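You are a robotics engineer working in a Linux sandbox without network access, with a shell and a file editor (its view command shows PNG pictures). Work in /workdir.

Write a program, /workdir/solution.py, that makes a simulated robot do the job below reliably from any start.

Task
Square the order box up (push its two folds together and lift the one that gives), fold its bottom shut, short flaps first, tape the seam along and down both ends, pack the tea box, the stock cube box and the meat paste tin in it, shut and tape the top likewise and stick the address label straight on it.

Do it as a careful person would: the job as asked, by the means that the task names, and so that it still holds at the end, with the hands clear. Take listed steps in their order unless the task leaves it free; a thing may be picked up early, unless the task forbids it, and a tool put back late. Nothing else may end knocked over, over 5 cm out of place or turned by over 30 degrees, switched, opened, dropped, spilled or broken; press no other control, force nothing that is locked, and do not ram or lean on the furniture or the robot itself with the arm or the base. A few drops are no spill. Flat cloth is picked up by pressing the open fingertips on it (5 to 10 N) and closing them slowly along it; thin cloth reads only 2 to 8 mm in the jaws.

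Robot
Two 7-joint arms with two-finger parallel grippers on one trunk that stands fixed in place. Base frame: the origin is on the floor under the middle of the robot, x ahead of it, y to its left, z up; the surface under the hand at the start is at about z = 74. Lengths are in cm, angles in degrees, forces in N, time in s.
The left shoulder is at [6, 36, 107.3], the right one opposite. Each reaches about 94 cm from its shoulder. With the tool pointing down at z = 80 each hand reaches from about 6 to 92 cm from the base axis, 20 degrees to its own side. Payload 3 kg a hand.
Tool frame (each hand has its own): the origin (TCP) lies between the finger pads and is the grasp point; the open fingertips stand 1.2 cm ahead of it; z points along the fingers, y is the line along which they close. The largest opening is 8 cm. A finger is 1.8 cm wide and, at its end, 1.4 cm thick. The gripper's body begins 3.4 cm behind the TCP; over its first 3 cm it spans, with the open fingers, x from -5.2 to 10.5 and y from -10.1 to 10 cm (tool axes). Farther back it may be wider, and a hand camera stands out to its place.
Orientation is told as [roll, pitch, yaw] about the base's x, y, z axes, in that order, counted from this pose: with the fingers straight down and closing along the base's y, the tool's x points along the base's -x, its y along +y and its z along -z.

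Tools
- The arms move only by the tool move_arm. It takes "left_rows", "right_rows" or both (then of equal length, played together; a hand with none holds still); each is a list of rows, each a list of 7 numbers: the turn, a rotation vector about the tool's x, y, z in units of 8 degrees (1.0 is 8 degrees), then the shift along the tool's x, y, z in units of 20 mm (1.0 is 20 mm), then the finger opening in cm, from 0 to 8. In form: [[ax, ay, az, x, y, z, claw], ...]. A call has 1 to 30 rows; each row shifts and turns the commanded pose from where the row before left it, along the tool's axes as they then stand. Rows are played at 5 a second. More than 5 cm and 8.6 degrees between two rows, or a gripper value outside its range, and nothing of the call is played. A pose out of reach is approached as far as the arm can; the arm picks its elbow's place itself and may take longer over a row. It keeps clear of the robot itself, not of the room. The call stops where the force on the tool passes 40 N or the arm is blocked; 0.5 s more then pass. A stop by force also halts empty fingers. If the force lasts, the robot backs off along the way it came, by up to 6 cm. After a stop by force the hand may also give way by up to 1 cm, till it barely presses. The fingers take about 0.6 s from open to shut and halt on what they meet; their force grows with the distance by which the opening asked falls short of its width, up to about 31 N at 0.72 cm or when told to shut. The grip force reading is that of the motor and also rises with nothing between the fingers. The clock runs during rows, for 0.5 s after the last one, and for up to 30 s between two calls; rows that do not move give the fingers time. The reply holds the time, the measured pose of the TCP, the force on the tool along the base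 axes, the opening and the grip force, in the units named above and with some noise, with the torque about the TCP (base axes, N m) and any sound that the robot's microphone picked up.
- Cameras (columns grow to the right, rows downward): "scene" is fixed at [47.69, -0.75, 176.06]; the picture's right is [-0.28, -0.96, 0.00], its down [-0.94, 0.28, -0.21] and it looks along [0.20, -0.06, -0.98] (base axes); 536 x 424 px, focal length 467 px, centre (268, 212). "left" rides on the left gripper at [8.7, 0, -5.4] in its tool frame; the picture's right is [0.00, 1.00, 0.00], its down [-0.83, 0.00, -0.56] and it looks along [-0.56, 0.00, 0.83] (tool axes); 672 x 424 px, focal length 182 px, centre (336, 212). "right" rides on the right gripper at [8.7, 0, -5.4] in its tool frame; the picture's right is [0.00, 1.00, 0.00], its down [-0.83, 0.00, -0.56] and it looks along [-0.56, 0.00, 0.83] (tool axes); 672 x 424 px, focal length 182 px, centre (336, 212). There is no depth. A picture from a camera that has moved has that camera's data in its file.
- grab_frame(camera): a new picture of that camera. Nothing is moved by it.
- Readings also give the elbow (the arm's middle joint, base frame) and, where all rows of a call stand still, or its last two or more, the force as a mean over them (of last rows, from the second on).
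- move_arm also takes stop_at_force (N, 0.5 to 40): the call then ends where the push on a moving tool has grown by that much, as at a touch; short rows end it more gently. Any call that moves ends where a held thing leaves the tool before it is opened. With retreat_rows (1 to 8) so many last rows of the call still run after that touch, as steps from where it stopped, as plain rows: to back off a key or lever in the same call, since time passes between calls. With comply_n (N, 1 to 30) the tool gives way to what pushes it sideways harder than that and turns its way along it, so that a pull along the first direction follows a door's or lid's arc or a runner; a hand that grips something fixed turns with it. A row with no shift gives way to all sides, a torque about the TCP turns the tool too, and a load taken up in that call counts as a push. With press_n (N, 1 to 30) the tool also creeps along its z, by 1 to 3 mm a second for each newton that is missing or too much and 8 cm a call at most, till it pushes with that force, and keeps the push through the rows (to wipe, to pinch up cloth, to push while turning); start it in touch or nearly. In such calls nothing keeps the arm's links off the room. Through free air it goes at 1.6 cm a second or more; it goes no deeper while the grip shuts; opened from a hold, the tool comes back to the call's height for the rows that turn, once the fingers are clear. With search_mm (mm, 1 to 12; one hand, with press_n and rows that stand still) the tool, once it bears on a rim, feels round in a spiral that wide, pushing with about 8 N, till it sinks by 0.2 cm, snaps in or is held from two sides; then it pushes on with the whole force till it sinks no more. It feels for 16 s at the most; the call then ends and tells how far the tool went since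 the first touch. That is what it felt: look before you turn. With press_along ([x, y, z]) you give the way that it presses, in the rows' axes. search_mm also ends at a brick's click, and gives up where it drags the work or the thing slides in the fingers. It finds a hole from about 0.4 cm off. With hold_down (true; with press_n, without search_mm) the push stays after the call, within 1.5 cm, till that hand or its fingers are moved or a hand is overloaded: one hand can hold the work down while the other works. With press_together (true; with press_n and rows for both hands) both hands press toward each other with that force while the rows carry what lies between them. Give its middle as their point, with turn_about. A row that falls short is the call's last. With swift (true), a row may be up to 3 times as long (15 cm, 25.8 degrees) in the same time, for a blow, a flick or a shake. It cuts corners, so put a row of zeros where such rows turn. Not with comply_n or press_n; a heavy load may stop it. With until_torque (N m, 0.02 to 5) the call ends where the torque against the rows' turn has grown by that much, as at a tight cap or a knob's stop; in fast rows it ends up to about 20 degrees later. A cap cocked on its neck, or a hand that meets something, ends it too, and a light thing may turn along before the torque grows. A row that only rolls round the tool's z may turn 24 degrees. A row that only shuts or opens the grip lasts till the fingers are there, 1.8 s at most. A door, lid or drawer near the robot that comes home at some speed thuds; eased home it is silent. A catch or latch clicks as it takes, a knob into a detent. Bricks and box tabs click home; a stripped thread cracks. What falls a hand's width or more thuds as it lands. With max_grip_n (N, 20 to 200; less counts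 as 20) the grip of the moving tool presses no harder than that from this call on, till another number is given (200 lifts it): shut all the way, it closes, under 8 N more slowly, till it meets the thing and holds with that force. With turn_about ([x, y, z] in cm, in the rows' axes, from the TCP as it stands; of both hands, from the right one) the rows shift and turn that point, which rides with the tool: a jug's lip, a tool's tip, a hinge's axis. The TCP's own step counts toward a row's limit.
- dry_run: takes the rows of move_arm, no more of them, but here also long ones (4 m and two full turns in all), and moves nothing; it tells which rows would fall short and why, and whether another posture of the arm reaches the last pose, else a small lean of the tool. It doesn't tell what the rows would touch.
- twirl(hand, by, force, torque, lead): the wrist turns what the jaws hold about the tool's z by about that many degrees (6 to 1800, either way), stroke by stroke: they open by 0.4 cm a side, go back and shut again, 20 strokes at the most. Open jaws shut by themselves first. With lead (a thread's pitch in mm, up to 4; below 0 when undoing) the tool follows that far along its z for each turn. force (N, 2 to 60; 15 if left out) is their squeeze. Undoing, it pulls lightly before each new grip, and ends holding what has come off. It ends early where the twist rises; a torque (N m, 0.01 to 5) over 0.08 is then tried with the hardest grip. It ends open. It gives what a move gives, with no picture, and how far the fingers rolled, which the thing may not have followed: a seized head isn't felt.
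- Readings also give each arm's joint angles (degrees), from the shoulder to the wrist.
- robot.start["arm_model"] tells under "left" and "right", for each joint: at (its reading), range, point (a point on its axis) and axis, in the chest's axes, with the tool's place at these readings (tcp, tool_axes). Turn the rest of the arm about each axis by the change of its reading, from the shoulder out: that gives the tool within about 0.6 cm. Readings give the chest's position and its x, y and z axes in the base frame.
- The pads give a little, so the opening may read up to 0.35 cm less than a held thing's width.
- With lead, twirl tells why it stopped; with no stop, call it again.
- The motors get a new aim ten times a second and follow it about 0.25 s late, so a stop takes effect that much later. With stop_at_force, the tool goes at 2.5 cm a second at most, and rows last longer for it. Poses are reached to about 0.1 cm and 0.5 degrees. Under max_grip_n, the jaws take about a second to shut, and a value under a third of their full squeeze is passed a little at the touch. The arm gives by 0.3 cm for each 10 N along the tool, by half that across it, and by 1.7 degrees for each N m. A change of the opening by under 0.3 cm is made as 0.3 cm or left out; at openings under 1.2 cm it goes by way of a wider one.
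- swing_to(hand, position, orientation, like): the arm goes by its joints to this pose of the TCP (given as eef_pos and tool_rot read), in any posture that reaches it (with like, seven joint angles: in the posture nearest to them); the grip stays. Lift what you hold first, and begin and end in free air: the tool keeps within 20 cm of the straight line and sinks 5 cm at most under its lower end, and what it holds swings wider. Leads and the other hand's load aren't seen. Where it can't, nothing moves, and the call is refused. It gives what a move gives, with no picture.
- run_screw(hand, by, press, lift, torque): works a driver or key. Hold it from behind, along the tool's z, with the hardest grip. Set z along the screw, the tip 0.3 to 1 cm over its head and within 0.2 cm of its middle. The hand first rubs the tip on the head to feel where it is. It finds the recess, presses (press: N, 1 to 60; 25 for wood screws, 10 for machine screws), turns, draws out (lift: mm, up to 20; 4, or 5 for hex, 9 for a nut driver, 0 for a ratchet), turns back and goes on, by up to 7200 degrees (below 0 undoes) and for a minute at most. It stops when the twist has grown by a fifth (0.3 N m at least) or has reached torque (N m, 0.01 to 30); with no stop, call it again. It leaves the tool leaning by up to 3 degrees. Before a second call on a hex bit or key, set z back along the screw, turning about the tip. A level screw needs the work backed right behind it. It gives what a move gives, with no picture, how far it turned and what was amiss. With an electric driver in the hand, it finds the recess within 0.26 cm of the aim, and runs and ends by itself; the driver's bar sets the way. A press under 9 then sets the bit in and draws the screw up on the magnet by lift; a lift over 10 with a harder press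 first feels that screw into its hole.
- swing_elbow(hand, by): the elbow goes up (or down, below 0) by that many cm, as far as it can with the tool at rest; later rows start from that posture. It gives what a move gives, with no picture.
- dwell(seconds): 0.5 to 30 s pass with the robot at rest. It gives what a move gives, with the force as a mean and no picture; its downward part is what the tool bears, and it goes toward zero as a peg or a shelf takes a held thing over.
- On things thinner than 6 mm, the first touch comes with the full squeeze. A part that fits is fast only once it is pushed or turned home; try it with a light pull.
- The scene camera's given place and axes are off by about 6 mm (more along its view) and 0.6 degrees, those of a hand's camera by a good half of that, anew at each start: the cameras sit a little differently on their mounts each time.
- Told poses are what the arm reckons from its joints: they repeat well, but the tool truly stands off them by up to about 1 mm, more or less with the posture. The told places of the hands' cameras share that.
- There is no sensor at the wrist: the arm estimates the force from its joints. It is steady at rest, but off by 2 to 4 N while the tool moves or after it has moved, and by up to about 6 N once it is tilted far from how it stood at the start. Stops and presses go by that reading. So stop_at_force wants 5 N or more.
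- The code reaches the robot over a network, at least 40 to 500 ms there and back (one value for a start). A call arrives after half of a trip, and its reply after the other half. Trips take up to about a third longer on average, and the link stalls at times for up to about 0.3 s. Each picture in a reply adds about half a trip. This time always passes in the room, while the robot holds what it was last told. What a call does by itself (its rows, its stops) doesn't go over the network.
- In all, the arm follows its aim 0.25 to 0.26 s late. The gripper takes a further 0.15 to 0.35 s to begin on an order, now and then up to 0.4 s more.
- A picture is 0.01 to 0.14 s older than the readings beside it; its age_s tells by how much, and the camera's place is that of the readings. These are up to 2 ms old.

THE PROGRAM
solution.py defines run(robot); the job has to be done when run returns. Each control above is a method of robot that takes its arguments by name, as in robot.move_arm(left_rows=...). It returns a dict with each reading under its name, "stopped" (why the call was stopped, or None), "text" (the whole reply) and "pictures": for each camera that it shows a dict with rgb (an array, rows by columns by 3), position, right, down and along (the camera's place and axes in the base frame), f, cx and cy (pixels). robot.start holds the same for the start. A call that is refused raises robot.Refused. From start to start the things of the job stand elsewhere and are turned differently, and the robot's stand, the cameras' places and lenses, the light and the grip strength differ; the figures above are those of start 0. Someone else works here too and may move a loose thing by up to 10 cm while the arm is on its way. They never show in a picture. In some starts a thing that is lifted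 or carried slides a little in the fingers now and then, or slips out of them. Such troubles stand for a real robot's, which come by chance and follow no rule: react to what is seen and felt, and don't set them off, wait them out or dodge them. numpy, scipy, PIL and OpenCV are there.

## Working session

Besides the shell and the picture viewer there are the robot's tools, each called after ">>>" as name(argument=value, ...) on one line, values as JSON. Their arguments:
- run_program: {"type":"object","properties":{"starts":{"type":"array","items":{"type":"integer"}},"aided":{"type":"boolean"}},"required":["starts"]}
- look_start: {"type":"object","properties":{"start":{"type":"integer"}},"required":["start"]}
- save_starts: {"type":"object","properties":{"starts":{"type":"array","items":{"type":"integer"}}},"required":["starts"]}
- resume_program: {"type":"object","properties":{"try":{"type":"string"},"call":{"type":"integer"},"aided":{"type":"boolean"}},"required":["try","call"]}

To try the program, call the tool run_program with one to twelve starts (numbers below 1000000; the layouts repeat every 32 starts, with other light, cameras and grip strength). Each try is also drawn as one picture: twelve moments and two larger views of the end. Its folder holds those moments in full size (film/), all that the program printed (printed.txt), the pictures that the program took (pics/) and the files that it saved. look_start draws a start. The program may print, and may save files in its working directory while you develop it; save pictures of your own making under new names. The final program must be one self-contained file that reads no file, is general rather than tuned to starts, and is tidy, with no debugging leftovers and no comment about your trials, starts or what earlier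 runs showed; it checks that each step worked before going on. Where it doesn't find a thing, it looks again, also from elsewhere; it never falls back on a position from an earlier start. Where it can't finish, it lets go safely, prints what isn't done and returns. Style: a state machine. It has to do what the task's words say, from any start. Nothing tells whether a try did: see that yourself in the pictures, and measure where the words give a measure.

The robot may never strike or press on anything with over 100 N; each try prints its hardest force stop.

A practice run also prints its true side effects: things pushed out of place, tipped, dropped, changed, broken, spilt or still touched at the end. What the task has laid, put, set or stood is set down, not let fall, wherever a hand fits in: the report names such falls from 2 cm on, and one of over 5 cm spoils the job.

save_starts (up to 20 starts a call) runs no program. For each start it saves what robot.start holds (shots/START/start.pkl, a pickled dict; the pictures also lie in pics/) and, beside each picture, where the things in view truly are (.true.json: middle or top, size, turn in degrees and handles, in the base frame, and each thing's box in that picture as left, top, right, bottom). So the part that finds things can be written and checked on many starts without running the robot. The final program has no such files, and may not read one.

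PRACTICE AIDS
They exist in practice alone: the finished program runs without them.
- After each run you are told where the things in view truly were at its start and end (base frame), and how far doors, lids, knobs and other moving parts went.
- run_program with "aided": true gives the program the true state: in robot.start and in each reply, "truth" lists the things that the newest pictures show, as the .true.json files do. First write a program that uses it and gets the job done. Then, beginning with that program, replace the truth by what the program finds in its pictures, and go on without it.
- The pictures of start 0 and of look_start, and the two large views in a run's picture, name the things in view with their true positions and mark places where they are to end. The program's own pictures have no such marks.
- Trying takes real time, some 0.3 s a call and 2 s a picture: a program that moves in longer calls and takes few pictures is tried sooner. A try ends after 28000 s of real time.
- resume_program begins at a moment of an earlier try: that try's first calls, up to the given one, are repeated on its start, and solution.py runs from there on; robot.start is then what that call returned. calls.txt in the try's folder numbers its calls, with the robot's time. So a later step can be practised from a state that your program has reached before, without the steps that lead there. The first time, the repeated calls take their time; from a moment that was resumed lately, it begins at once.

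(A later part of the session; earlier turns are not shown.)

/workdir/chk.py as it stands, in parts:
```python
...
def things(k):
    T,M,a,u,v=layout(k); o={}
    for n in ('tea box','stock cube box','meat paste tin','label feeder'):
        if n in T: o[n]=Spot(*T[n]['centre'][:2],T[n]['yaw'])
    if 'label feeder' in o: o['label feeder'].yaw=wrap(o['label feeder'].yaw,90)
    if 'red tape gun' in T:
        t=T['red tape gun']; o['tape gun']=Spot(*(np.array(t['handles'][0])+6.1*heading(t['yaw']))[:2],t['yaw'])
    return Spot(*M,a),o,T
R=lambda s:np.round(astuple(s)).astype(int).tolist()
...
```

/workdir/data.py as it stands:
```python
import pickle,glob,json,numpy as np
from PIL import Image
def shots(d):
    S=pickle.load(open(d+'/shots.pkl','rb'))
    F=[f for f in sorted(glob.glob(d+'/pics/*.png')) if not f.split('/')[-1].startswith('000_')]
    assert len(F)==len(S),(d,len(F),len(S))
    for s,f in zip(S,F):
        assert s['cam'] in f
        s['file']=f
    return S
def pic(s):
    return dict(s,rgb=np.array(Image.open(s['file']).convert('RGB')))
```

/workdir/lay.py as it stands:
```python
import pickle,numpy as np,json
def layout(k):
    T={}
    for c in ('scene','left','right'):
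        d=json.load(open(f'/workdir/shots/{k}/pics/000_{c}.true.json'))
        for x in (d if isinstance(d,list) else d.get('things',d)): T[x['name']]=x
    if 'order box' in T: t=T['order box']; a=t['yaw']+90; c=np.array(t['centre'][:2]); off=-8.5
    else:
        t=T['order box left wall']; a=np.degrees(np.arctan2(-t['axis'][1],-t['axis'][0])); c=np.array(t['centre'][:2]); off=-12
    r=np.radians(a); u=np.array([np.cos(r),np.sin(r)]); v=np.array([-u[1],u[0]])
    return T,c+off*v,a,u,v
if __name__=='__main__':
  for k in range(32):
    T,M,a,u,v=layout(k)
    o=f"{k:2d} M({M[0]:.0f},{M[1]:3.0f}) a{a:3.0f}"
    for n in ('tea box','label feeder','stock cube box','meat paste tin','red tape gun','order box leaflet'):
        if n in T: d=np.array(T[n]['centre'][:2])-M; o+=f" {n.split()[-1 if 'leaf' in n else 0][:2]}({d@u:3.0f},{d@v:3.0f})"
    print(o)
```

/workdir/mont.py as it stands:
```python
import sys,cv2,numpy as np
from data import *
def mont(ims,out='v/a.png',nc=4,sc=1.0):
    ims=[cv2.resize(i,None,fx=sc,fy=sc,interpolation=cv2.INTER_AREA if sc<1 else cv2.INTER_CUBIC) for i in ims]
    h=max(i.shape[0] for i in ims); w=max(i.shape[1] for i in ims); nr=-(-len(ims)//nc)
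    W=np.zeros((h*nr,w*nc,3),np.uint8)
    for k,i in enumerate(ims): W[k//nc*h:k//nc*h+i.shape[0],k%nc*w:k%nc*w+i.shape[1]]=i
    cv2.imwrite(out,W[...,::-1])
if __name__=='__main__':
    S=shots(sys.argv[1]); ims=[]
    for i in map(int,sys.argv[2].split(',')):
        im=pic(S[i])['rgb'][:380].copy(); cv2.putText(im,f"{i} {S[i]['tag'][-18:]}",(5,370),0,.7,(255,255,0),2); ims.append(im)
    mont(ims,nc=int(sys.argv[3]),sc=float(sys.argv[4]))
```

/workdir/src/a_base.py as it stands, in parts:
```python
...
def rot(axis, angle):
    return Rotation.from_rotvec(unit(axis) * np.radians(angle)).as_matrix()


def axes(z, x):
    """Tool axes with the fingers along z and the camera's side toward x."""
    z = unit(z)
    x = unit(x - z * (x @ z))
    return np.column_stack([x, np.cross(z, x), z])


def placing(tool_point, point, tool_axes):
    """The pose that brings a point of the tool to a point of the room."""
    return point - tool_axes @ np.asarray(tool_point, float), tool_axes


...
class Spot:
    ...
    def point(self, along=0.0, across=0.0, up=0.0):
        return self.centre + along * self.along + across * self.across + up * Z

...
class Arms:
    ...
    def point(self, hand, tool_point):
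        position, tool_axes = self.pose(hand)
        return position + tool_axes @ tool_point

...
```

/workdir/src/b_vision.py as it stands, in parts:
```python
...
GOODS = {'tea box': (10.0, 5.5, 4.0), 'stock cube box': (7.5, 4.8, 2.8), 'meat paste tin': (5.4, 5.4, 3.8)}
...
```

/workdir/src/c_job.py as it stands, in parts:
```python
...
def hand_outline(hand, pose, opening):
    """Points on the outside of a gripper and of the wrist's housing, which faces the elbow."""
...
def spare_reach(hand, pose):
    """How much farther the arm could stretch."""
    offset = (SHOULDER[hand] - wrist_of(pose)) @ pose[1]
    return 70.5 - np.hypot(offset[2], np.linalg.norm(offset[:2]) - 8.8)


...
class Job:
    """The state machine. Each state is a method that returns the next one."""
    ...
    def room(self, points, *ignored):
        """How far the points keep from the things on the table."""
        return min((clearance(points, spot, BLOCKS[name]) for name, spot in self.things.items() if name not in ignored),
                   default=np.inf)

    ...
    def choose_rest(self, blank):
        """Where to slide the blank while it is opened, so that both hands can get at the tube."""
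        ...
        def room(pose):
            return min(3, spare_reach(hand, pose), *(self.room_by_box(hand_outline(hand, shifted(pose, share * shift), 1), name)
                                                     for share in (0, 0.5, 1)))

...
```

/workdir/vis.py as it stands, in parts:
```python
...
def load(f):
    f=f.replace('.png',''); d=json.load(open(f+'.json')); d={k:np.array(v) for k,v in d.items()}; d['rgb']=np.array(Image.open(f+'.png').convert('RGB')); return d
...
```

```bash
cd /workdir; echo "--8"; sed -n 18,56p runs/067_start8/log.txt | cut -c1-250; echo "--7"; sed -n 92,126p runs/067_start7/log.txt | cut -c1-230
```

```text
--8
31 t35 l[49.0,3.2,39.0] F[0,1,0] w8.01 r[48.9,-40.8,39.0] F[0,0,-1] w8.01  
   THING p20 tape gun [74.1,-62.4,10.2] [0.98,0.98] err[0.0,-0.0,0.2] ([76.9, -60.1, 76.9], 10.0, 0)
34 t37 l[49.0,3.2,39.0] F[0,0,0] w8.01 r[49.1,-40.8,39.0] F[1,0,1] w8.01  
   THING p22 label feeder [82.5,17.8,0.5] [1.0,0.62] err[0.2,0.4,-89.5] ([82.1, 18.0, 77.7], -90.0, 0)
== square call 36 t37
37 t39 l[49.1,3.1,39.0] F[-1,1,0] w8.01 r[49.0,-40.8,39.0] F[0,0,0] w8.01  
   things tea[1.0,0.83]err[-0.1,0.1,-0.5] stock[0.92,0.99]err[0.0,-0.0,1.4] meat[1.0,1.0]err[0.0,-0.0,-0.0] tape[0.98,0.99]err[0.1,-0.0,0.2] label[0.99,0.62]err[0.2,0.5,-89.4]
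   BOX p24 flat -> flat[73.7,-18.9,-0.3] [0.84,1.0][0.2,0.38] err[0.2,0.1,-0.3] lw2 ([73.5, -10.5, 74.2], -90.0, 0)
40 t45 l[73.6,-0.0,10.8] F[2,0,1] w4.00 r[73.7,-38.3,11.0] F[1,0,-1] w4.00  
   BOX p26 flat -> flat[73.5,-19.5,0.2] [1.0,0.2] err[0.0,-0.5,0.2] lw2 ([73.5, -10.5, 74.2], -90.0, 0)
43 t48 l[73.6,0.1,8.8] F[-1,0,0] w4.00 r[73.6,-38.3,7.0] F[1,-1,0] w4.00  
SETBACK an arm did not reach its place
44 t50 l[73.6,0.1,8.8] F[-1,0,0] w5.51  
45 t51 r[73.6,-38.3,7.0] F[1,-1,0] w5.51  
46 t53 l[73.4,0.2,20.3] F[0,0,0] w5.51 r[73.6,-38.2,20.3] F[0,0,-1] w5.51  
== square call 46 t53
47 t57 l[49.0,3.2,38.9] F[0,1,-1] w8.01 r[49.0,-40.7,39.0] F[-1,-1,-1] w8.01  
   things tea[1.0,0.83]err[-0.1,0.1,-0.5] stock[0.89,0.99]err[0.1,-0.0,1.6] meat[1.0,1.0]err[0.1,0.0,-0.0] tape[0.98,0.98]err[0.0,-0.0,0.2] label[0.98,0.63]err[0.2,0.5,-89.6]
   BOX p28 flat -> flat[73.6,-18.9,-0.2] [0.88,1.0][0.21,0.37] err[0.1,0.1,-0.2] lw2 ([73.5, -10.5, 74.2], -90.0, 0)
50 t64 l[73.6,0.2,10.8] F[0,-1,0] w4.00 r[73.7,-38.2,11.1] F[2,-1,0] w4.00  
   BOX p30 flat -> None [0.16,0.76] 
53 t66 l[73.5,0.0,8.8] F[0,0,1] w4.00 r[73.5,-38.2,6.9] F[-1,0,0] w4.00  
54 t68 l[73.5,0.2,6.8] F[1,0,0] w4.00 r[73.6,-38.3,7.0] F[0,0,0] w4.00  
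55 t69 l[73.5,0.2,6.8] F[1,1,0] w4.00 r[73.6,-38.2,6.5] F[2,0,1] w4.00  
SETBACK the fingers met something on their way to the folds
56 t71 l[73.5,0.2,6.8] F[1,1,0] w5.51  
57 t72 r[73.6,-38.2,6.5] F[1,0,0] w5.51  
58 t74 l[73.3,0.3,21.3] F[0,-1,1] w5.51 r[73.6,-38.3,22.1] F[0,0,-1] w5.51  
== square call 58 t74
59 t78 l[49.0,3.2,38.9] F[0,1,-1] w8.01 r[49.0,-40.8,38.9] F[0,0,-1] w8.01  
   things tea[0.98,0.83]err[-0.1,0.1,-0.7] stock[0.93,0.99]err[0.0,-0.0,1.0] meat[1.0,1.0]err[0.1,-0.0,-0.0] tape[0.98,0.98]err[0.1,-0.0,0.1] label[1.0,0.64]err[0.2,0.5,-89.6]
   BOX p32 flat -> flat[73.7,-18.9,-0.3] [0.85,1.0][0.19,0.38] err[0.2,0.1,-0.3] lw2 ([73.5, -10.5, 74.2], -90.0, 0)
62 t84 l[73.6,0.0,10.7] F[0,0,1] w4.00 r[73.4,-38.2,10.9] F[0,-2,0] w4.00  
   BOX p34 flat -> None [0.14,0.74] 
65 t86 l[73.7,0.0,9.8] F[0,-1,0] w4.00 r[73.6,-38.2,6.8] F[-1,1,0] w4.00  
SETBACK an arm did not reach its place
66 t88 l[73.7,0.0,9.8] F[0,-1,0] w5.51  
67 t90 r[73.6,-38.2,6.9] F[-1,1,-1] w5.51  
68 t91 l[73.4,0.1,18.9] F[-1,-1,1] w5.51 r[73.6,-38.3,18.5] F[-1,-1,-1] w5.51  
--7
   BOX p38 long flaps ajar -> long flaps ajar[62.1,-13.9,-13.0] [0.89,0.54][0.58,0.42][0.7,0.4] err[0.3,-0.3,-0.5] bbf46 fbf45 lbf92 lw88 rbf99 ([59.6, -22.0, 87.6], -13.0, 90)
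105 t208 r[64.9,-59.8,24.8] F[0,-2,-1] w7.99  
   THING p40 tape gun [70.9,-59.5,-9.1] [0.99] err[0.2,0.1,-0.1] ([74.1, -58.3, 76.9], -9.0, 0)
107 t211 r[69.0,-59.5,14.9] F[-1,-1,2] w7.99  
   THING p41 tape gun [70.6,-59.5,-9.1] [0.91] err[-0.0,0.1,-0.1] ([74.1, -58.3, 76.9], -9.0, 0)
109 t213 r[70.6,-59.6,9.0] F[1,-1,-1] w5.00  
110 t217 r[70.6,-59.5,3.0] F[1,-1,3] w5.00  
111 t219 r[70.6,-59.5,3.0] F[-1,1,4] w2.18 g30  
112 t221 r[70.5,-59.5,18.3] F[0,-2,0] w0.00 g23 q[-30,33,12,94,-8,53,-7] stopped in row 7 (right hand): the held thing left the tool; the commanded pose is now the measured one heard: thud
113 t223 r[70.6,-59.5,18.4] F[1,-2,0] w5.00  
114 t224 r[70.6,-59.5,24.0] F[1,-2,-1] w5.00  
SETBACK the tape gun slipped from the jaws
115 t225 l[49.0,8.3,39.0] F[-2,-1,0] w7.99  
116 t227 r[70.6,-59.5,24.0] F[0,-2,0] w6.51  
117 t229 l[49.0,8.3,39.0] F[-1,0,0] w7.99 r[70.6,-59.6,33.7] F[-1,0,-1] w6.51  
== tape call 117 t229
118 t232 l[49.0,8.2,39.0] F[-2,0,0] w7.99 r[49.0,-35.9,39.0] F[1,-2,-1] w7.99  
   THING p42 tape gun None [0.33,0.49]  ([69.9, -63.4, 76.7], 52.0, 176)
121 t236 l[56.1,20.1,38.0] F[-1,-3,1] w7.99 r[56.0,-47.9,38.1] F[1,-2,0] w7.99  
   THING p44 tape gun None [0.0,0.51]  ([69.9, -63.4, 76.7], 52.0, 176)
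124 t241 l[44.0,3.1,44.0] F[-2,0,0] w7.99 r[44.1,-30.8,44.0] F[0,-2,-2] w7.99  
   THING p46 tape gun [60.4,-71.3,56.6] [0.71,0.27] err[-8.9,0.9,4.6] ([69.9, -63.4, 76.7], 52.0, 176)
127 t245 l[49.0,8.2,38.9] F[0,0,0] w7.99 r[49.0,-35.9,39.0] F[2,-1,-1] w7.99  
   things tea[1.0,0.0]err[0.2,-0.1,-0.4] stock[0.44,0.9]err[0.1,-0.1,-1.1] meat[0.35,1.0]err[0.0,-0.0,-0.0] tape[0.33,0.5]- label[1.0,0.46]err[0.1,0.5,89.2]
   BOX p48 long flaps ajar -> long flaps ajar[62.1,-13.9,-13.1] [0.88,0.57][0.57,0.44][0.74,0.38] err[0.3,-0.2,-0.5] bbf46 fbf45 lbf92 lw88 rbf99 ([59.6, -22.0, 87.6], -13.0, 90)
130 t251 r[54.4,-71.4,25.0] F[0,-1,0] w7.99  
   THING p50 tape gun [66.5,-64.9,50.8] [0.59] err[-0.1,-0.0,-1.2] ([69.9, -63.4, 76.7], 52.0, 176)
132 t254 r[64.5,-65.0,14.9] F[1,0,1] w7.99  
   THING p51 tape gun [66.5,-64.8,52.0] [0.6] err[0.1,0.1,-0.0] ([69.9, -63.4, 76.7], 52.0, 176)
134 t258 r[66.6,-64.7,8.9] F[2,-3,0] w5.00  
135 t260 r[66.7,-64.8,6.8] F[0,-2,2] w5.00 TOUCH 
SETBACK the hand came down on the tape gun
136 t262 l[49.0,8.1,39.0] F[0,-2,0] w7.99  
137 t263 r[66.6,-64.6,6.7] F[0,-2,2] w6.51  
138 t266 l[49.0,8.1,39.0] F[0,0,-1] w7.99 r[66.7,-64.7,33.8] F[1,0,0] w6.51  
```

```bash
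cd /workdir; echo "--16"; sed -n 24,50p runs/067_start16/log.txt | cut -c1-260;  sed -n 120,146p runs/067_start16/log.txt | cut -c1-200; sed -n 226,249p runs/067_start16/log.txt | cut -c1-230
```

```text
--16
   things tea[1.0,1.0]err[-0.0,0.1,-0.3] stock[0.89,0.87]err[-0.1,0.1,0.0] meat[1.0,1.0]err[0.0,0.1,-0.0] tape[0.98,1.0]err[0.1,0.1,0.0] label[0.92,0.37]err[-0.2,0.3,88.8]
   BOX p24 flat -> flat[72.7,-21.5,14.7] [0.99,0.99][0.43,0.44] err[0.0,0.1,-0.3] lw2 ([70.5, -13.4, 74.2], -75.0, 0)
40 t36 l[67.9,-2.7,10.7] F[0,-2,0] w4.00 r[77.8,-40.3,11.1] F[0,1,2] w4.00  
41 t37 l[67.8,-2.8,10.6] F[0,-1,-1] w4.00 r[77.6,-40.3,10.9] F[1,0,2] w4.00  
   BOX p26 flat -> flat[72.7,-21.7,14.8] [0.69,0.65] err[-0.0,-0.1,-0.2] lw2 ([70.5, -13.4, 74.2], -75.0, 0)
44 t39 l[67.8,-2.9,6.8] F[0,-1,2] w4.00 r[77.7,-40.3,7.2] F[-2,-1,2] w4.00  
45 t40 l[67.8,-2.6,6.3] F[-2,0,1] w4.00 r[77.5,-40.3,6.7] F[-1,1,2] w4.00  
46 t44 l[67.1,0.1,1.2] F[-1,0,1] w4.00 r[78.3,-43.0,1.7] F[0,-1,0] w4.00  
47 t48 l[67.6,-0.8,1.2] F[-5,17,5] w4.00 r[78.0,-42.2,3.2] F[4,-19,2] w4.00  
48 t52 l[70.2,2.3,3.4] F[1,2,0] w4.00 q[8,58,26,80,-27,47,-42] r[74.1,-38.9,14.0] F[-1,1,2] w4.00 q[-5,36,3,96,-4,48,-96] stopped in row 18 (left hand): the force on the tool passed its limit at 43 N (the readings are from after the stop); the commanded pose i
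SETBACK the blank jammed
49 t53 l[70.0,2.2,3.3] F[1,1,0] w5.51  
50 t54 r[74.1,-39.0,14.0] F[0,0,1] w5.51  
51 t57 l[70.0,2.3,33.9] F[0,-1,0] w5.51 r[74.0,-39.0,33.8] F[-1,0,0] w5.51  
== square call 51 t57
52 t61 l[49.1,0.5,39.0] F[0,0,-1] w7.99 r[49.0,-43.5,39.0] F[-1,1,1] w7.99  
   things tea[1.0,1.0]err[-0.0,0.2,-0.2] stock[0.89,0.84]err[-0.1,0.1,0.6] meat[1.0,1.0]err[-0.0,0.1,0.0] tape[0.98,1.0]err[0.1,0.1,0.1] label[0.92,0.39]err[-0.2,0.3,89.0]
   BOX p28 flat -> flat[71.9,-19.0,7.2] [0.99,1.0][0.13,0.29] err[0.1,0.1,0.2] lw2 ([70.8, -10.7, 74.2], -83.0, 0)
55 t66 l[69.5,0.1,10.5] F[-1,-1,0] w4.00 r[74.4,-38.2,11.0] F[0,-1,1] w4.00  
   BOX p30 flat -> None [0.68,0.41] 
58 t68 l[69.5,0.3,6.6] F[0,-1,0] w4.00 r[74.4,-38.1,7.0] F[0,0,2] w4.00  
59 t72 l[69.1,3.1,1.5] F[0,0,0] w4.00 r[74.7,-41.0,2.0] F[-1,-2,2] w4.00  
60 t76 l[69.5,2.2,1.5] F[-4,16,1] w4.02 r[74.5,-40.1,3.6] F[3,-16,1] w4.00  
61 t83 l[71.7,-1.1,16.9] F[1,5,4] w4.02 r[71.2,-28.2,17.0] F[0,-3,2] w4.00  
62 t84 l[71.6,-4.4,17.9] F[1,5,5] w4.00 r[71.3,-24.8,18.5] F[1,-4,3] w4.00  
63 t89 l[71.7,-1.3,1.5] F[0,3,3] w4.00 r[71.2,-32.3,18.5] F[1,-4,11] w4.00  
64 t92 l[71.7,2.9,4.6] F[0,0,0] w4.00 r[71.1,-35.6,21.1] F[1,1,0] w4.00  
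131 t228 r[82.7,-14.1,34.0] F[-3,1,-3] w2.19 g20  
132 t230 l[58.4,-4.4,47.9] F[1,-1,-1] w7.99  
   SLIP p46 ('[-0.3,0.0,0.2]', np.float64(18.9)) [0.75] true [-0.3,0.0,-0.1] 17.7
134 t232 l[56.0,-8.1,30.2] F[1,0,1] w7.99  
135 t235 l[56.0,-8.2,20.6] F[0,-1,12] w7.86  
136 t236 l[56.0,-8.2,20.4] F[-1,0,12] w7.83  
137 t237 l[56.0,-8.2,20.3] F[-1,1,17] w7.83  
138 t238 l[56.0,-8.3,20.3] F[-1,1,21] w7.83  
139 t240 r[81.2,-13.8,30.3] F[-3,0,-2] w2.19 g20  
140 t243 r[78.9,-13.4,31.8] F[0,0,-5] w2.24 g20  
141 t244 r[81.2,-13.8,30.3] F[-4,1,-2] w2.19 g21  
142 t248 r[78.5,-13.3,31.8] F[0,-1,-5] w2.27 g20  
143 t249 r[81.2,-13.8,30.3] F[-2,-1,-3] w2.19 g20  
144 t252 r[78.2,-13.3,31.8] F[-1,-1,-3] w2.32 g20  
145 t254 r[81.2,-13.9,30.3] F[-4,1,-4] w2.19 g19  
146 t258 r[77.7,-13.1,31.8] F[1,1,-5] w2.35 g20  
147 t261 r[78.3,-28.6,36.3] F[-4,0,-3] w2.19 g20  
148 t269 r[67.4,-57.2,21.5] F[-1,0,-3] w2.19 g20  
149 t270 r[68.0,-59.0,20.8] F[1,1,-1] w2.19 g20  
150 t272 r[68.2,-59.0,6.0] F[-1,1,-1] w2.19 g20  
151 t275 r[68.2,-59.1,2.9] F[-1,0,-2] w2.19 g20 TOUCH 
152 t276 r[68.2,-59.0,2.9] F[0,0,5] w5.00  
153 t278 r[68.1,-59.0,24.0] F[-1,1,0] w5.00  
SETBACK the tape did not take on the far end
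154 t279 l[56.0,-8.3,20.7] F[0,0,8] w7.94  
155 t281 r[68.1,-59.0,24.0] F[0,0,0] w6.51  
156 t282 l[56.0,-8.3,33.5] F[1,-1,0] w7.99 r[68.1,-59.0,33.9] F[-1,0,2] w6.51  
235 t446 l[62.9,3.0,8.6] F[2,-2,0] w4.51 r[69.0,-20.6,8.5] F[-4,-1,2] w4.51  
236 t449 l[61.2,8.8,33.5] F[2,-2,-2] w4.51 r[70.6,-26.5,33.3] F[-3,-1,1] w4.51  
== pack call 236 t449
237 t453 l[49.0,12.4,38.9] F[2,-1,0] w7.99 r[49.1,-31.5,38.9] F[1,1,1] w7.99  
   things tea[1.0,0.57]err[0.0,0.2,-0.1] stock[0.82,0.98]err[-0.0,0.0,1.0] meat[0.85,1.0]err[-0.0,0.1,0.0] tape[0.98,0.98]err[0.1,0.2,0.0] label[0.96,0.29]err[-0.2,0.2,89.3]
   BOX p62 open -> open[63.2,-9.5,13.7] [0.93,0.93] err[0.2,-0.0,0.1] bbf90 fbf90 lbf90 lw88 rbf92 ([65.4, -17.9, 79.2], -166.0, 90)
240 t456 l[49.1,12.5,39.0] F[1,-1,-1] w7.99 r[49.0,-31.5,39.0] F[-2,0,1] w7.99  
   THING p64 stock cube box [50.1,-26.9,1.2] [0.75,0.95] err[-0.1,-0.0,1.2] ([50.0, -26.9, 75.4], -180.0, 0)
243 t462 r[52.2,-26.2,6.1] F[0,-1,2] w1.00  
244 t464 r[52.2,-26.3,4.3] F[-1,-1,1] w1.00 TOUCH 
245 t470 r[68.1,-30.3,4.3] F[-4,1,7] w1.03  
246 t472 r[68.1,-30.4,23.8] F[0,0,0] w1.00  
== pack call 246 t472
247 t475 l[49.0,12.5,39.0] F[0,-2,-1] w7.99 r[49.0,-31.5,39.0] F[0,0,0] w7.99  
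   things tea[1.0,0.57]err[-0.0,0.2,-0.2] stock[0.15,0.46]- meat[1.0,1.0]err[-0.1,0.2,0.0] tape[0.98,0.98]err[0.1,0.2,0.0] label[0.98,0.27]err[-0.2,0.2,89.2]
   BOX p66 open -> open[63.2,-9.5,13.6] [0.92,0.9] err[0.2,0.0,0.1] bbf90 fbf90 lbf90 lw88 rbf92 ([65.4, -17.9, 79.2], -166.0, 90)
250 t478 l[49.0,12.5,39.0] F[0,-1,0] w7.99 r[49.1,-31.5,38.9] F[0,1,0] w7.99  
   THING p68 stock cube box [65.6,-30.9,180.0] [0.13,0.98] err[0.0,-0.0,0.0] ([65.6, -30.9, 75.4], -180.0, 0)
253 t481 r[67.8,-30.9,13.1] F[0,-2,0] w7.99  
   THING p70 stock cube box [65.8,-31.0,0.2] [0.95] err[-0.2,0.1,0.2] ([65.6, -30.9, 75.4], -180.0, 0)
255 t483 r[68.1,-30.9,6.1] F[-1,0,1] w7.21  
256 t485 r[68.7,-30.7,3.3] F[0,-1,2] w7.21 q[40,49,-36,106,45,40,-23] stopped in row 8 (right hand): the arm was blocked (forearm on something outside); the commanded pose is now the measured one the right forearm leant on somethi
SETBACK the hand came down on the stock cube box
257 t486 l[49.0,12.5,39.0] F[0,-2,0] w7.99  the right forearm leant on something, up to 12 N | hardest press of base, trunk or arm so far: 44 N
```

```bash
cd /workdir; cat kin.py | head -60; ls runs/067_start8 runs/067_start8/film | head -50; python - <<'E'
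import pickle
for n in (36,46):
    b=pickle.load(open(f'runs/067_start8/state_{n}.pkl','rb')); print(n,b['reading']['left_joint angles'],b['reading']['left_elbow'],b['reading']['right_joint angles'])
E
sed -n 43,44p runs/067_start8/calls.txt | cut -c1-600
```

```text
import pickle,numpy as np
from scipy.spatial.transform import Rotation as Rot
from scipy.optimize import least_squares
exec(open('/workdir/lib1.py').read())
S=pickle.load(open('/workdir/shots/2/start.pkl','rb'))
class Arm:
    def __init__(s,h):
        m=S['arm_model'][h]; s.at=np.array(m['at']); s.lo,s.hi=np.array(m['range']).T; s.pt=np.array(m['point'])+[0,0,107.3]; s.ax=np.array(m['axis']); s.ax/=np.linalg.norm(s.ax,axis=1)[:,None]
        s.tcp=np.array(m['tcp'])+[0,0,107.3]; s.R=R0.copy(); s.h=h
    def fk(s,q,jac=False):
        R=np.eye(3); t=np.zeros(3); P=[]; A=[]
        for i in range(7):
            P.append(R@s.pt[i]+t); A.append(R@s.ax[i])
            Q=Rot.from_rotvec(s.ax[i]*np.radians(q[i]-s.at[i])).as_matrix()
            t=t+R@(s.pt[i]-Q@s.pt[i]); R=R@Q
        p=R@s.tcp+t; P=np.array(P); A=np.array(A)
        if jac: return p,R@s.R,np.vstack([np.cross(A,p-P).T,20*A.T]),P
        return p,R@s.R
    def ik(s,pose,q,n=60,null=.15):
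        q=np.array(q,float); mid=(s.lo+s.hi)/2; half=(s.hi-s.lo)/2
        for i in range(n):
            p,R,J,P=s.fk(q,True); e=np.r_[pose[0]-p,20*Rot.from_matrix(pose[1]@R.T).as_rotvec()]
            Ji=J.T@np.linalg.inv(J@J.T+.5*np.eye(6)); x=(q-mid)/half
            d=Ji@e+(np.eye(7)-Ji@J)@(-null*x**5)*(i<n-8)
            d*=min(1,.25/np.abs(d).max()); q=np.clip(q+np.degrees(d),s.lo,s.hi)
        return q,np.linalg.norm(e)
    def margin(s,q): return np.minimum(q-s.lo,s.hi-q).min()
ARM={h:Arm(h) for h in HANDS}
def track(h,poses,q):
    out=[]
    for P in poses:
        q,e=ARM[h].ik(P,q,30); out.append((q.round().astype(int).tolist(),round(e,1)))
    return out
if __name__=='__main__':
    print(ARM['right'].fk([-20, 59, 13, 24, 11, 123, 5])[0])
    for Mx,My,yaw in ((67,-6,0),(67,-6,-15),(62,-6,0),(67,-14,-10),(72,-10,-20)):
        M=np.array([Mx,My,74.]); e=head(yaw); l=np.cross(Z,e); print(Mx,My,yaw)
        G=lambda x,z,t: at(M+x*e+z*Z,rot(l,-t)@frame(l,x=Z),[-19.2,-3.3,0])
        path=[G(15,22,0),G(13.6,12.5,0),G(12,20,0),G(0,20,0),G(-12,20,0),G(-13.6,18,30),G(-13.6,15,60),G(-13.6,12,70),G(-13.6,12,35)]
        for r in track('right',path,[-12,44,9,94,83,89,42])[1::2]: print('   ',r)
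runs/067_start8:
calls.txt
errors.pkl
film
film.png
log.txt
pics
printed.txt
shots.pkl
solution.py
state_0.pkl
state_101.pkl
state_18.pkl
state_36.pkl
state_46.pkl
state_58.pkl
state_68.pkl
state_79.pkl
state_90.pkl

runs/067_start8/film:
00_0s.png
01_13s.png
02_31s.png
03_45s.png
04_57s.png
05_69s.png
06_89s.png
07_101s.png
08_114s.png
09_127s.png
10_154s.png
11_171s.png
36 [6.3, -13.2, 32.3, 127.4, -7.2, 48.3, 43.1] [5.09, 31.7, 139.69] [-25.6, -34.4, 17.0, 147.6, 17.6, 46.7, -19.9]
46 [30.9, 69.6, 8.2, 25.7, -25.8, 97.0, -56.2] [33.29, 18.32, 110.59] [-17.6, 30.9, 18.3, 95.8, -10.9, 55.0, -85.4]
43 48.1 s move_arm
44 49.8 s move_arm
```

View /workdir/runs/067_start8/film.png

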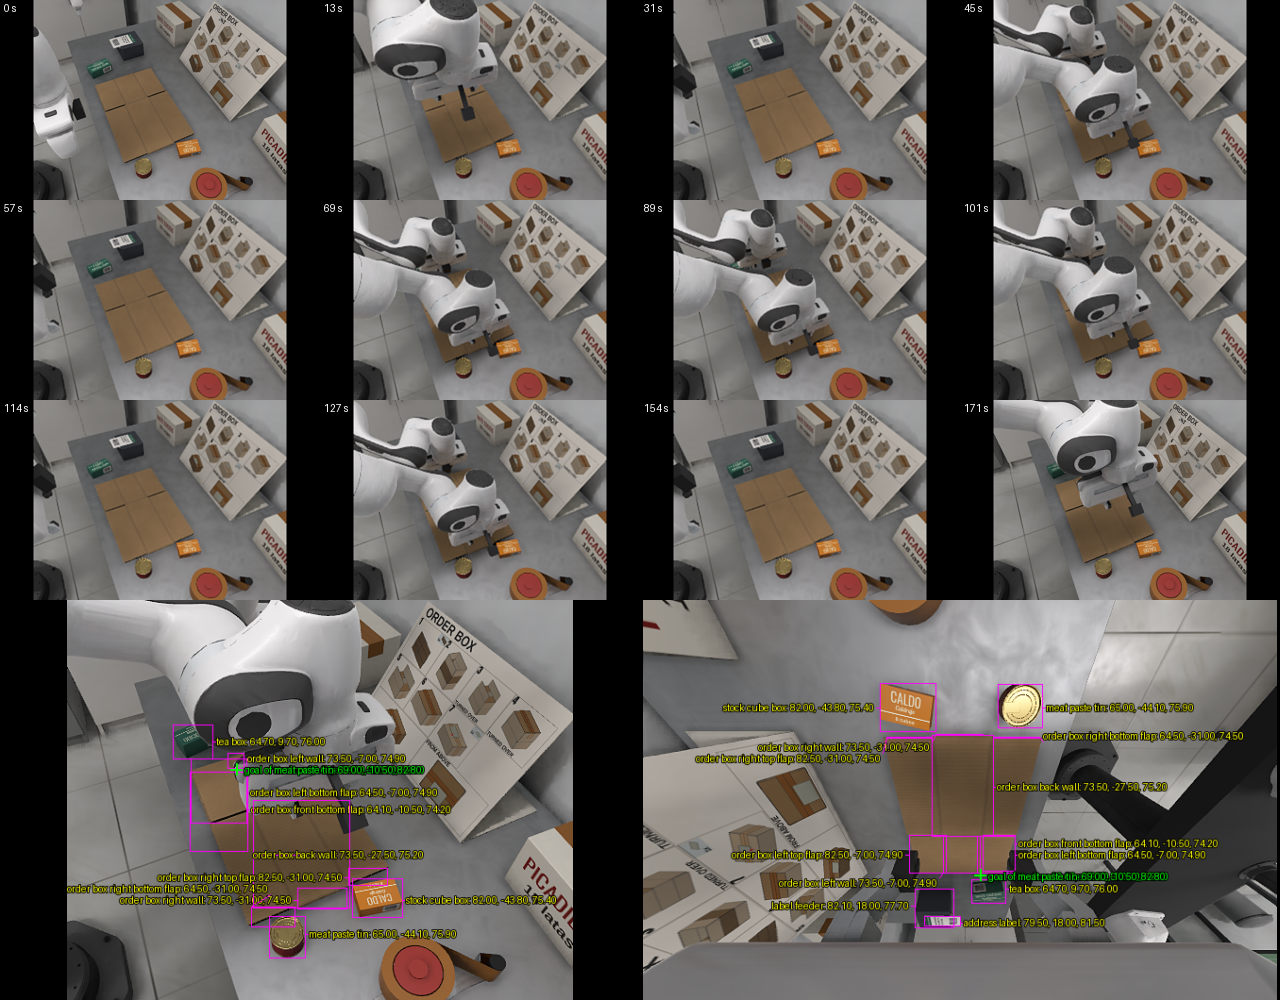

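```bash
cd /workdir; cat > chk2.py <<'E'
from chk import *
for k in range(32):
    b,th,T=things(k); j=Job.__new__(Job); j.things=th; j.upright=False; j.blank=b
    rest=j.choose_rest(b)
    cr=j.room(hand_outline('left',(b.point(0,22.5,1.5),axes(-Z,b.across)),4),*GOODS) if 'label feeder' in th else 9
    f=lambda lean,ac: spare_reach('left',placing((-0.9,0,1.2),b.point(0,ac,0.35),rot(b.along,-lean)@axes(-Z,b.across)))
    r=spare_reach('right',(b.point(0,-22,1.5),axes(-Z,-b.across)))
    r2=spare_reach('left',(rest.point(0,14,15),rot(rest.along,-36)@axes(-Z,rest.across)))
    # how far can the blank be pulled toward the robot
    pull=0
    for d in range(1,16):
        fp=np.array([b.point(a-d,c,.5) for a in np.linspace(-13.6,13.6,9) for c in np.linspace(-20.5,20.5,13)])
        if j.room(fp)<0.3: break
        pull=d
    print(k,R(b),f'cr{cr:.1f} reach L{f(-22 if cr<1.5 else 0,18.5):.1f} L0 {f(0,20.5):.1f} R{r:.0f} pull{pull}',{n[:3]:R(s)[:2] for n,s in th.items()} if f(-22 if cr<1.5 else 0,18.5)<4 else '')
E
python chk2.py
```

```text
0 [66, -11, -7] cr3.8 reach L10.5 L0 11.1 R21 pull2 
1 [73, -5, -3] cr2.2 reach L7.1 L0 7.5 R12 pull15 
2 [68, -4, 12] cr1.3 reach L11.8 L0 17.6 R11 pull1 
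3 [60, -14, 6] cr8.6 reach L18.4 L0 19.6 R22 pull15 
4 [62, -17, 13] cr2.1 reach L16.3 L0 17.7 R17 pull0 
5 [72, -5, 9] cr-1.6 reach L7.8 L0 13.0 R9 pull15 
6 [63, 1, -4] cr3.4 reach L17.4 L0 17.7 R20 pull0 
7 [71, -17, 7] cr9.0 reach L6.9 L0 8.0 R10 pull1 
8 [74, -19, 0] cr-1.5 reach L-2.2 L0 3.0 R11 pull15 {'tea': [65, 10], 'sto': [82, -44], 'mea': [65, -44], 'lab': [82, 18]}
9 [69, -2, 3] cr1.8 reach L13.2 L0 13.8 R13 pull15 
10 [64, -9, 0] cr-1.5 reach L11.4 L0 16.0 R20 pull15 
11 [63, -12, -1] cr1.9 reach L13.7 L0 14.5 R21 pull0 
12 [57, -21, 5] cr3.5 reach L16.6 L0 17.9 R25 pull15 
13 [68, 1, 0] cr-1.5 reach L11.3 L0 14.2 R14 pull15 
14 [66, 5, -2] cr0.3 reach L14.5 L0 16.7 R16 pull15 
15 [74, -4, 0] cr-1.5 reach L4.9 L0 8.3 R10 pull15 
16 [73, -22, 15] cr5.6 reach L5.4 L0 6.9 R6 pull5 
17 [61, -22, -4] cr5.8 reach L9.6 L0 10.6 R24 pull15 
18 [68, -11, 5] cr12.4 reach L12.0 L0 12.9 R14 pull0 
19 [74, -9, 0] cr-1.5 reach L2.8 L0 6.8 R11 pull15 {'tea': [66, 32], 'sto': [79, -36], 'mea': [67, -35], 'lab': [82, 28]}
20 [68, -20, 10] cr7.1 reach L9.6 L0 10.9 R13 pull3 
21 [68, -4, 0] cr-1.5 reach L9.4 L0 13.0 R15 pull15 
22 [66, -9, 6] cr0.4 reach L10.5 L0 15.9 R16 pull15 
23 [67, -20, 7] cr-2.4 reach L3.5 L0 10.2 R14 pull15 {'tea': [53, 9], 'sto': [73, -46], 'mea': [59, -49], 'lab': [75, 12], 'tap': [65, -66]}
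24 [62, -3, 12] cr3.4 reach L22.3 L0 23.4 R16 pull15 
25 [64, -14, 0] cr-1.5 reach L8.8 L0 14.0 R21 pull15 
26 [64, -4, 0] cr-1.5 reach L13.8 L0 17.7 R20 pull15 
27 [66, -10, 18] cr7.7 reach L17.4 L0 18.8 R11 pull15 
28 [68, -12, -11] cr-1.6 reach L4.4 L0 7.2 R21 pull2 
29 [72, -11, 0] cr-1.6 reach L3.7 L0 8.0 R13 pull0 {'tea': [58, 23], 'sto': [74, -36], 'mea': [65, -34], 'lab': [71, 21], 'tap': [75, -56]}
30 [60, -9, -14] cr0.5 reach L11.6 L0 13.9 R28 pull0 
31 [64, 2, 6] cr-1.1 reach L17.0 L0 21.0 R16 pull15 
```

```bash
cd /workdir; sed -n 164,209p runs/067_start16/log.txt | cut -c1-150 | grep -v " l\[" ; echo; sed -n 108,122p runs/067_start6/log.txt | cut -c1-150| grep -v " l\["; echo; sed -n 150,192p runs/067_start6/log.txt | cut -c1-150| grep -v " l\["; echo; sed -n 106,122p runs/067_start4/log.txt | cut -c1-150| grep -v " l\["; python mont.py runs/067_start6 54,55 2 1.2
```

```text
   SLIP p53 ('[-0.3,0.0,0.2]', np.float64(18.6)) [0.78] true [-0.3,0.0,-0.0] 17.7
180 t322 r[81.1,-14.1,30.5] F[-2,0,-2] w2.19 g20  
181 t325 r[78.7,-13.6,32.0] F[-2,-1,-4] w2.24 g20  
182 t327 r[81.1,-14.1,30.5] F[-4,2,-3] w2.19 g20  
183 t330 r[78.3,-13.6,32.1] F[0,-1,-4] w2.27 g20  heard: rip
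184 t332 r[78.3,-13.6,36.0] F[1,-1,-4] w2.27 g20  
185 t335 r[75.0,-12.7,38.5] F[-2,0,-1] w2.19 g21  
186 t337 r[75.1,-12.8,38.2] F[-3,0,1] w2.19 g20 TOUCH heard: rip
187 t340 r[66.3,-10.6,37.9] F[-1,0,5] w2.19 g20  heard: rip
   HELD p54 gun mid [-3.5,1.7,0.9] ['[5.4,-0.0,-1.8]'] -16.0 89
196 t359 r[50.6,-7.0,37.9] F[-2,-1,1] w2.19 g21  heard: rip, rip, rip, rip
197 t362 r[35.2,-3.3,26.7] F[-4,3,1] w2.19 g21  heard: rip
198 t365 r[33.5,-3.0,25.0] F[-3,1,-4] w2.19 g20  
199 t366 r[33.7,-3.0,25.0] F[-6,2,-2] w2.19 g20  
200 t369 r[34.0,-3.0,19.8] F[-10,3,-1] w2.24 g19  heard: rip
201 t372 r[40.3,-4.5,27.6] F[-4,0,-4] w2.27 g20  
202 t373 r[41.5,-4.7,28.5] F[-5,2,-4] w2.27 g20  heard: snap
203 t375 r[36.7,-3.6,28.4] F[-3,1,-4] w2.27 g20  
204 t379 r[40.2,-29.1,36.9] F[-4,0,-3] w2.19 g20  
   HELD p55 gun done [-3.5,1.6,1.0] ['[5.4,0.0,-1.8]'] -19.0 89
206 t386 r[67.2,-56.2,22.2] F[-2,0,-4] w2.19 g20  
207 t387 r[68.1,-59.0,21.1] F[-1,1,-5] w2.19 g20  
208 t389 r[68.1,-59.0,6.0] F[0,1,-4] w2.19 g20  
209 t392 r[68.0,-59.0,2.8] F[-1,2,-4] w2.19 g20  
210 t394 r[68.0,-59.0,2.9] F[0,1,2] w5.00  
211 t395 r[67.9,-59.1,23.9] F[-1,0,1] w5.00  
== inspect_tape call 212 t397
214 swing left [6, -23, 24, 137, -1, 46, 30]
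   things tea[1.0,0.57]err[0.0,0.2,-0.3] stock[0.64,1.0]err[-0.1,-0.0,0.9] meat[0.95,1.0]err[-0.0,0.2,0.0] tape[0.95,0.98]err[0.1,0.2,0.0] label[0.96,
   BOX p56 shut -> shut[63.4,-9.7,-12.6] [0.78,0.87][0.68,0.91] err[0.2,0.2,-0.3] bbf90 fbf90 lbf91 lw88 rbf95 ([61.1, -18.3, 87.6], -12.0, 90)
   TAPE p58 True
== turn_upright call 218 t404

125 t199 r[80.3,-2.4,30.1] F[0,2,-2] w2.20 g22  
126 t201 r[78.0,-2.0,31.7] F[3,0,-2] w2.24 g22  
127 t203 r[80.4,-2.4,30.1] F[-2,1,-1] w2.20 g22  
128 t206 r[77.6,-1.9,31.6] F[1,2,-2] w2.28 g22  
129 t207 r[80.4,-2.3,30.2] F[0,2,-2] w2.20 g22  
130 t211 r[77.2,-1.8,31.6] F[2,0,-2] w2.32 g22  
131 t212 r[80.2,-2.4,30.1] F[-2,1,-2] w2.20 g22  
132 t216 r[76.8,-1.7,31.6] F[1,1,-2] w2.37 g22  
133 t219 r[77.6,-17.2,36.1] F[-2,3,-3] w2.20 g22  
134 t226 r[67.2,-43.0,21.8] F[-1,1,-2] w2.20 g22  

166 t279 r[79.9,-3.0,30.5] F[0,1,-2] w2.20 g23  
167 t282 r[77.6,-2.6,32.0] F[2,1,-2] w2.25 g22  heard: rip
168 t284 r[77.6,-2.6,36.0] F[2,1,-3] w2.25 g22  
169 t286 r[73.8,-1.8,38.4] F[0,0,-1] w2.20 g22  heard: rip
170 t288 r[73.9,-1.7,38.2] F[-1,1,3] w2.20 g21 TOUCH 
171 t291 r[65.2,0.3,38.0] F[-1,4,7] w2.20 g22  heard: rip
   HELD p50 gun mid [-3.5,1.7,1.2] ['[5.3,0.0,-1.7]'] -16.0 89
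180 t308 r[49.7,3.7,37.9] F[0,2,9] w2.20 g22  heard: rip, rip, rip, rip
181 t311 r[37.5,6.4,31.1] F[-1,4,2] w2.21 g22  heard: rip
182 t312 r[37.3,6.4,31.0] F[-1,4,4] w2.21 g22  
183 t313 r[37.3,6.5,30.9] F[-2,1,3] w2.21 g22  
184 t314 r[37.2,6.4,30.4] F[-1,1,5] w2.25 g22  
185 t317 r[41.2,5.8,27.8] F[-4,1,12] w3.39 g22  heard: rip, rip
186 t318 r[42.6,5.5,28.7] F[-3,2,14] w3.53 g22  
187 t319 r[43.7,5.2,29.3] F[-3,3,16] w3.65 g22  
188 t320 r[44.8,5.0,29.9] F[-3,1,16] w3.79 g22  heard: snap, rip
189 t321 r[40.0,5.9,29.9] F[0,1,13] w3.86 g22  heard: rip
190 t325 r[41.8,-18.9,36.6] F[-2,2,-1] w2.20 g22  heard: snap
   HELD p51 gun done [-4.7,1.6,1.3] ['[4.2,-0.1,-1.4]'] -33.0 87
192 t332 r[66.8,-43.0,21.0] F[-2,2,-3] w2.20 g22  
193 t333 r[67.6,-45.2,20.0] F[-1,4,-3] w2.20 g22  
194 t335 r[67.8,-45.5,6.1] F[-1,0,-3] w2.20 g22  
195 t338 r[67.8,-45.4,3.0] F[-2,2,-2] w2.20 g22  
196 t339 r[67.8,-45.4,2.9] F[-1,0,2] w5.00  
197 t342 r[67.9,-45.4,23.9] F[-1,0,1] w5.00  
== inspect_tape call 198 t343
   things tea[1.0,0.77]err[-0.0,0.2,1.1] stock[0.62,0.94]err[-0.0,-0.2,1.1] meat[0.55,1.0]err[-0.2,-0.1,-0.0] tape[0.98,0.98]err[-0.0,0.2,0.1] label[0
   BOX p52 shut -> shut[62.3,1.1,-12.8] [0.81,0.8][0.73,0.72] err[0.1,0.2,-1.2] bbf90 fbf90 ftf2 lbf91 lw88 rbf95 ([60.0, -7.5, 87.6], -12.0, 90)
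   TAPE p54 False

123 t265 r[80.0,-18.5,29.9] F[-2,1,-2] w2.18 g36  
124 t268 r[77.7,-18.2,31.4] F[4,-1,-4] w2.22 g37  heard: rip
125 t270 r[77.6,-18.2,35.3] F[3,-1,-3] w2.22 g37  heard: rip
126 t273 r[74.1,-17.2,37.8] F[-2,0,-2] w2.18 g37  
127 t276 r[74.1,-17.2,37.6] F[-2,1,0] w2.18 g37 TOUCH heard: rip
128 t280 r[65.4,-15.1,37.4] F[0,1,5] w2.18 g37  heard: rip
   HELD p43 gun mid [-3.1,1.7,0.0] ['[6.2,0.0,0.0]'] -15.0 89
```

View /workdir/v/a.png

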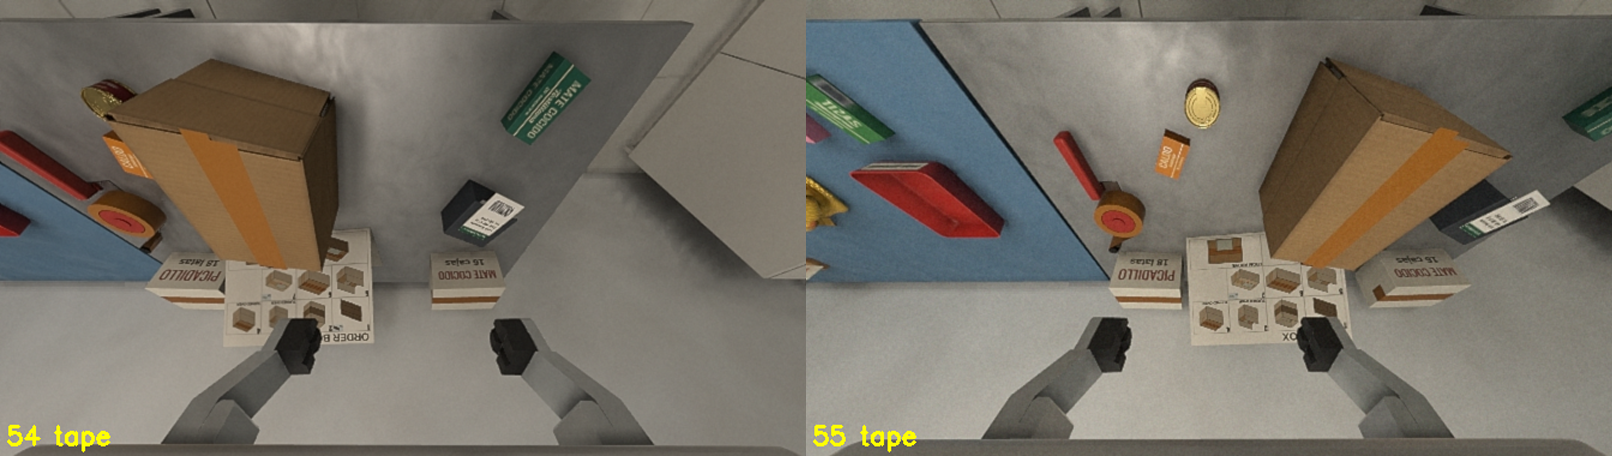

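```bash
cd /workdir; cat data.py; cat > crop.py <<'E'
import sys,cv2,numpy as np
from data import *
from mont import mont
# crop.py dir:idx:x0,y0,x1,y1 ... scale ncols
ims=[]
for a in sys.argv[1:-2]:
    d,i,*b=a.split(':'); S=shots('runs/'+d); im=pic(S[int(i)])['rgb']
    if b: x0,y0,x1,y1=map(int,b[0].split(',')); im=im[y0:y1,x0:x1]
    ims.append(im[::-1,::-1].copy())
mont(ims,nc=int(sys.argv[-1]),sc=float(sys.argv[-2]))
E
grep -n "BOX.*open" runs/067_start{16,6,4}/log.txt | cut -c1-90 | head -40 | awk 'NR<3 || /start6/ || /start4/' | head -8; grep -m3 "BOX.*open" runs/067_start4/log.txt | cut -c1-60
```

```text
import pickle,glob,json,numpy as np
from PIL import Image
def shots(d):
    S=pickle.load(open(d+'/shots.pkl','rb'))
    F=[f for f in sorted(glob.glob(d+'/pics/*.png')) if not f.split('/')[-1].startswith('000_')]
    assert len(F)==len(S),(d,len(F),len(S))
    for s,f in zip(S,F):
        assert s['cam'] in f
        s['file']=f
    return S
def pic(s):
    return dict(s,rgb=np.array(Image.open(s['file']).convert('RGB')))
runs/067_start16/log.txt:71:   BOX p34 open -> open[63.4,-9.4,-91.1] [0.93,0.94][0.14,0.2]
runs/067_start16/log.txt:231:   BOX p62 open -> open[63.2,-9.5,13.7] [0.93,0.93] err[0.2,-
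runs/067_start6/log.txt:57:   BOX p30 open -> open[62.6,1.0,-91.0] [0.9,0.67][0.26,0.11][0
runs/067_start6/log.txt:216:   BOX p58 open -> open[62.1,0.9,21.8] [0.91,0.73] err[0.0,-0.
runs/067_start6/log.txt:237:   BOX p65 open -> open[62.4,0.6,21.5] [0.95,0.81] err[0.1,-0.
runs/067_start6/log.txt:258:   BOX p72 open -> open[62.4,0.6,21.5] [0.95,0.8] err[0.1,-0.1
runs/067_start6/log.txt:280:   BOX p79 open -> open[62.4,0.6,21.6] [0.95,0.77][0.86,0.6] e
runs/067_start6/log.txt:290:   BOX p81 open -> open[62.2,-7.7,-36.8] [0.81,0.96][0.66,0.63
   BOX p30 open -> open[62.6,-13.7,-92.4] [0.85,0.86][0.31,0
   BOX p51 open -> open[62.3,-13.7,9.5] [0.92,0.97] err[0.2,
   BOX p58 open -> open[62.4,-14.0,9.2] [0.81,0.97] err[0.3,
```

```bash
cd /workdir; python crop.py 067_start16:62:300,20,600,230 067_start16:63:80,20,380,230 067_start6:58:300,20,600,230 067_start6:59:80,20,380,230 067_start4:51:300,20,600,230 067_start4:52:80,20,380,230 1.6 3
```

```text
(no output)
```

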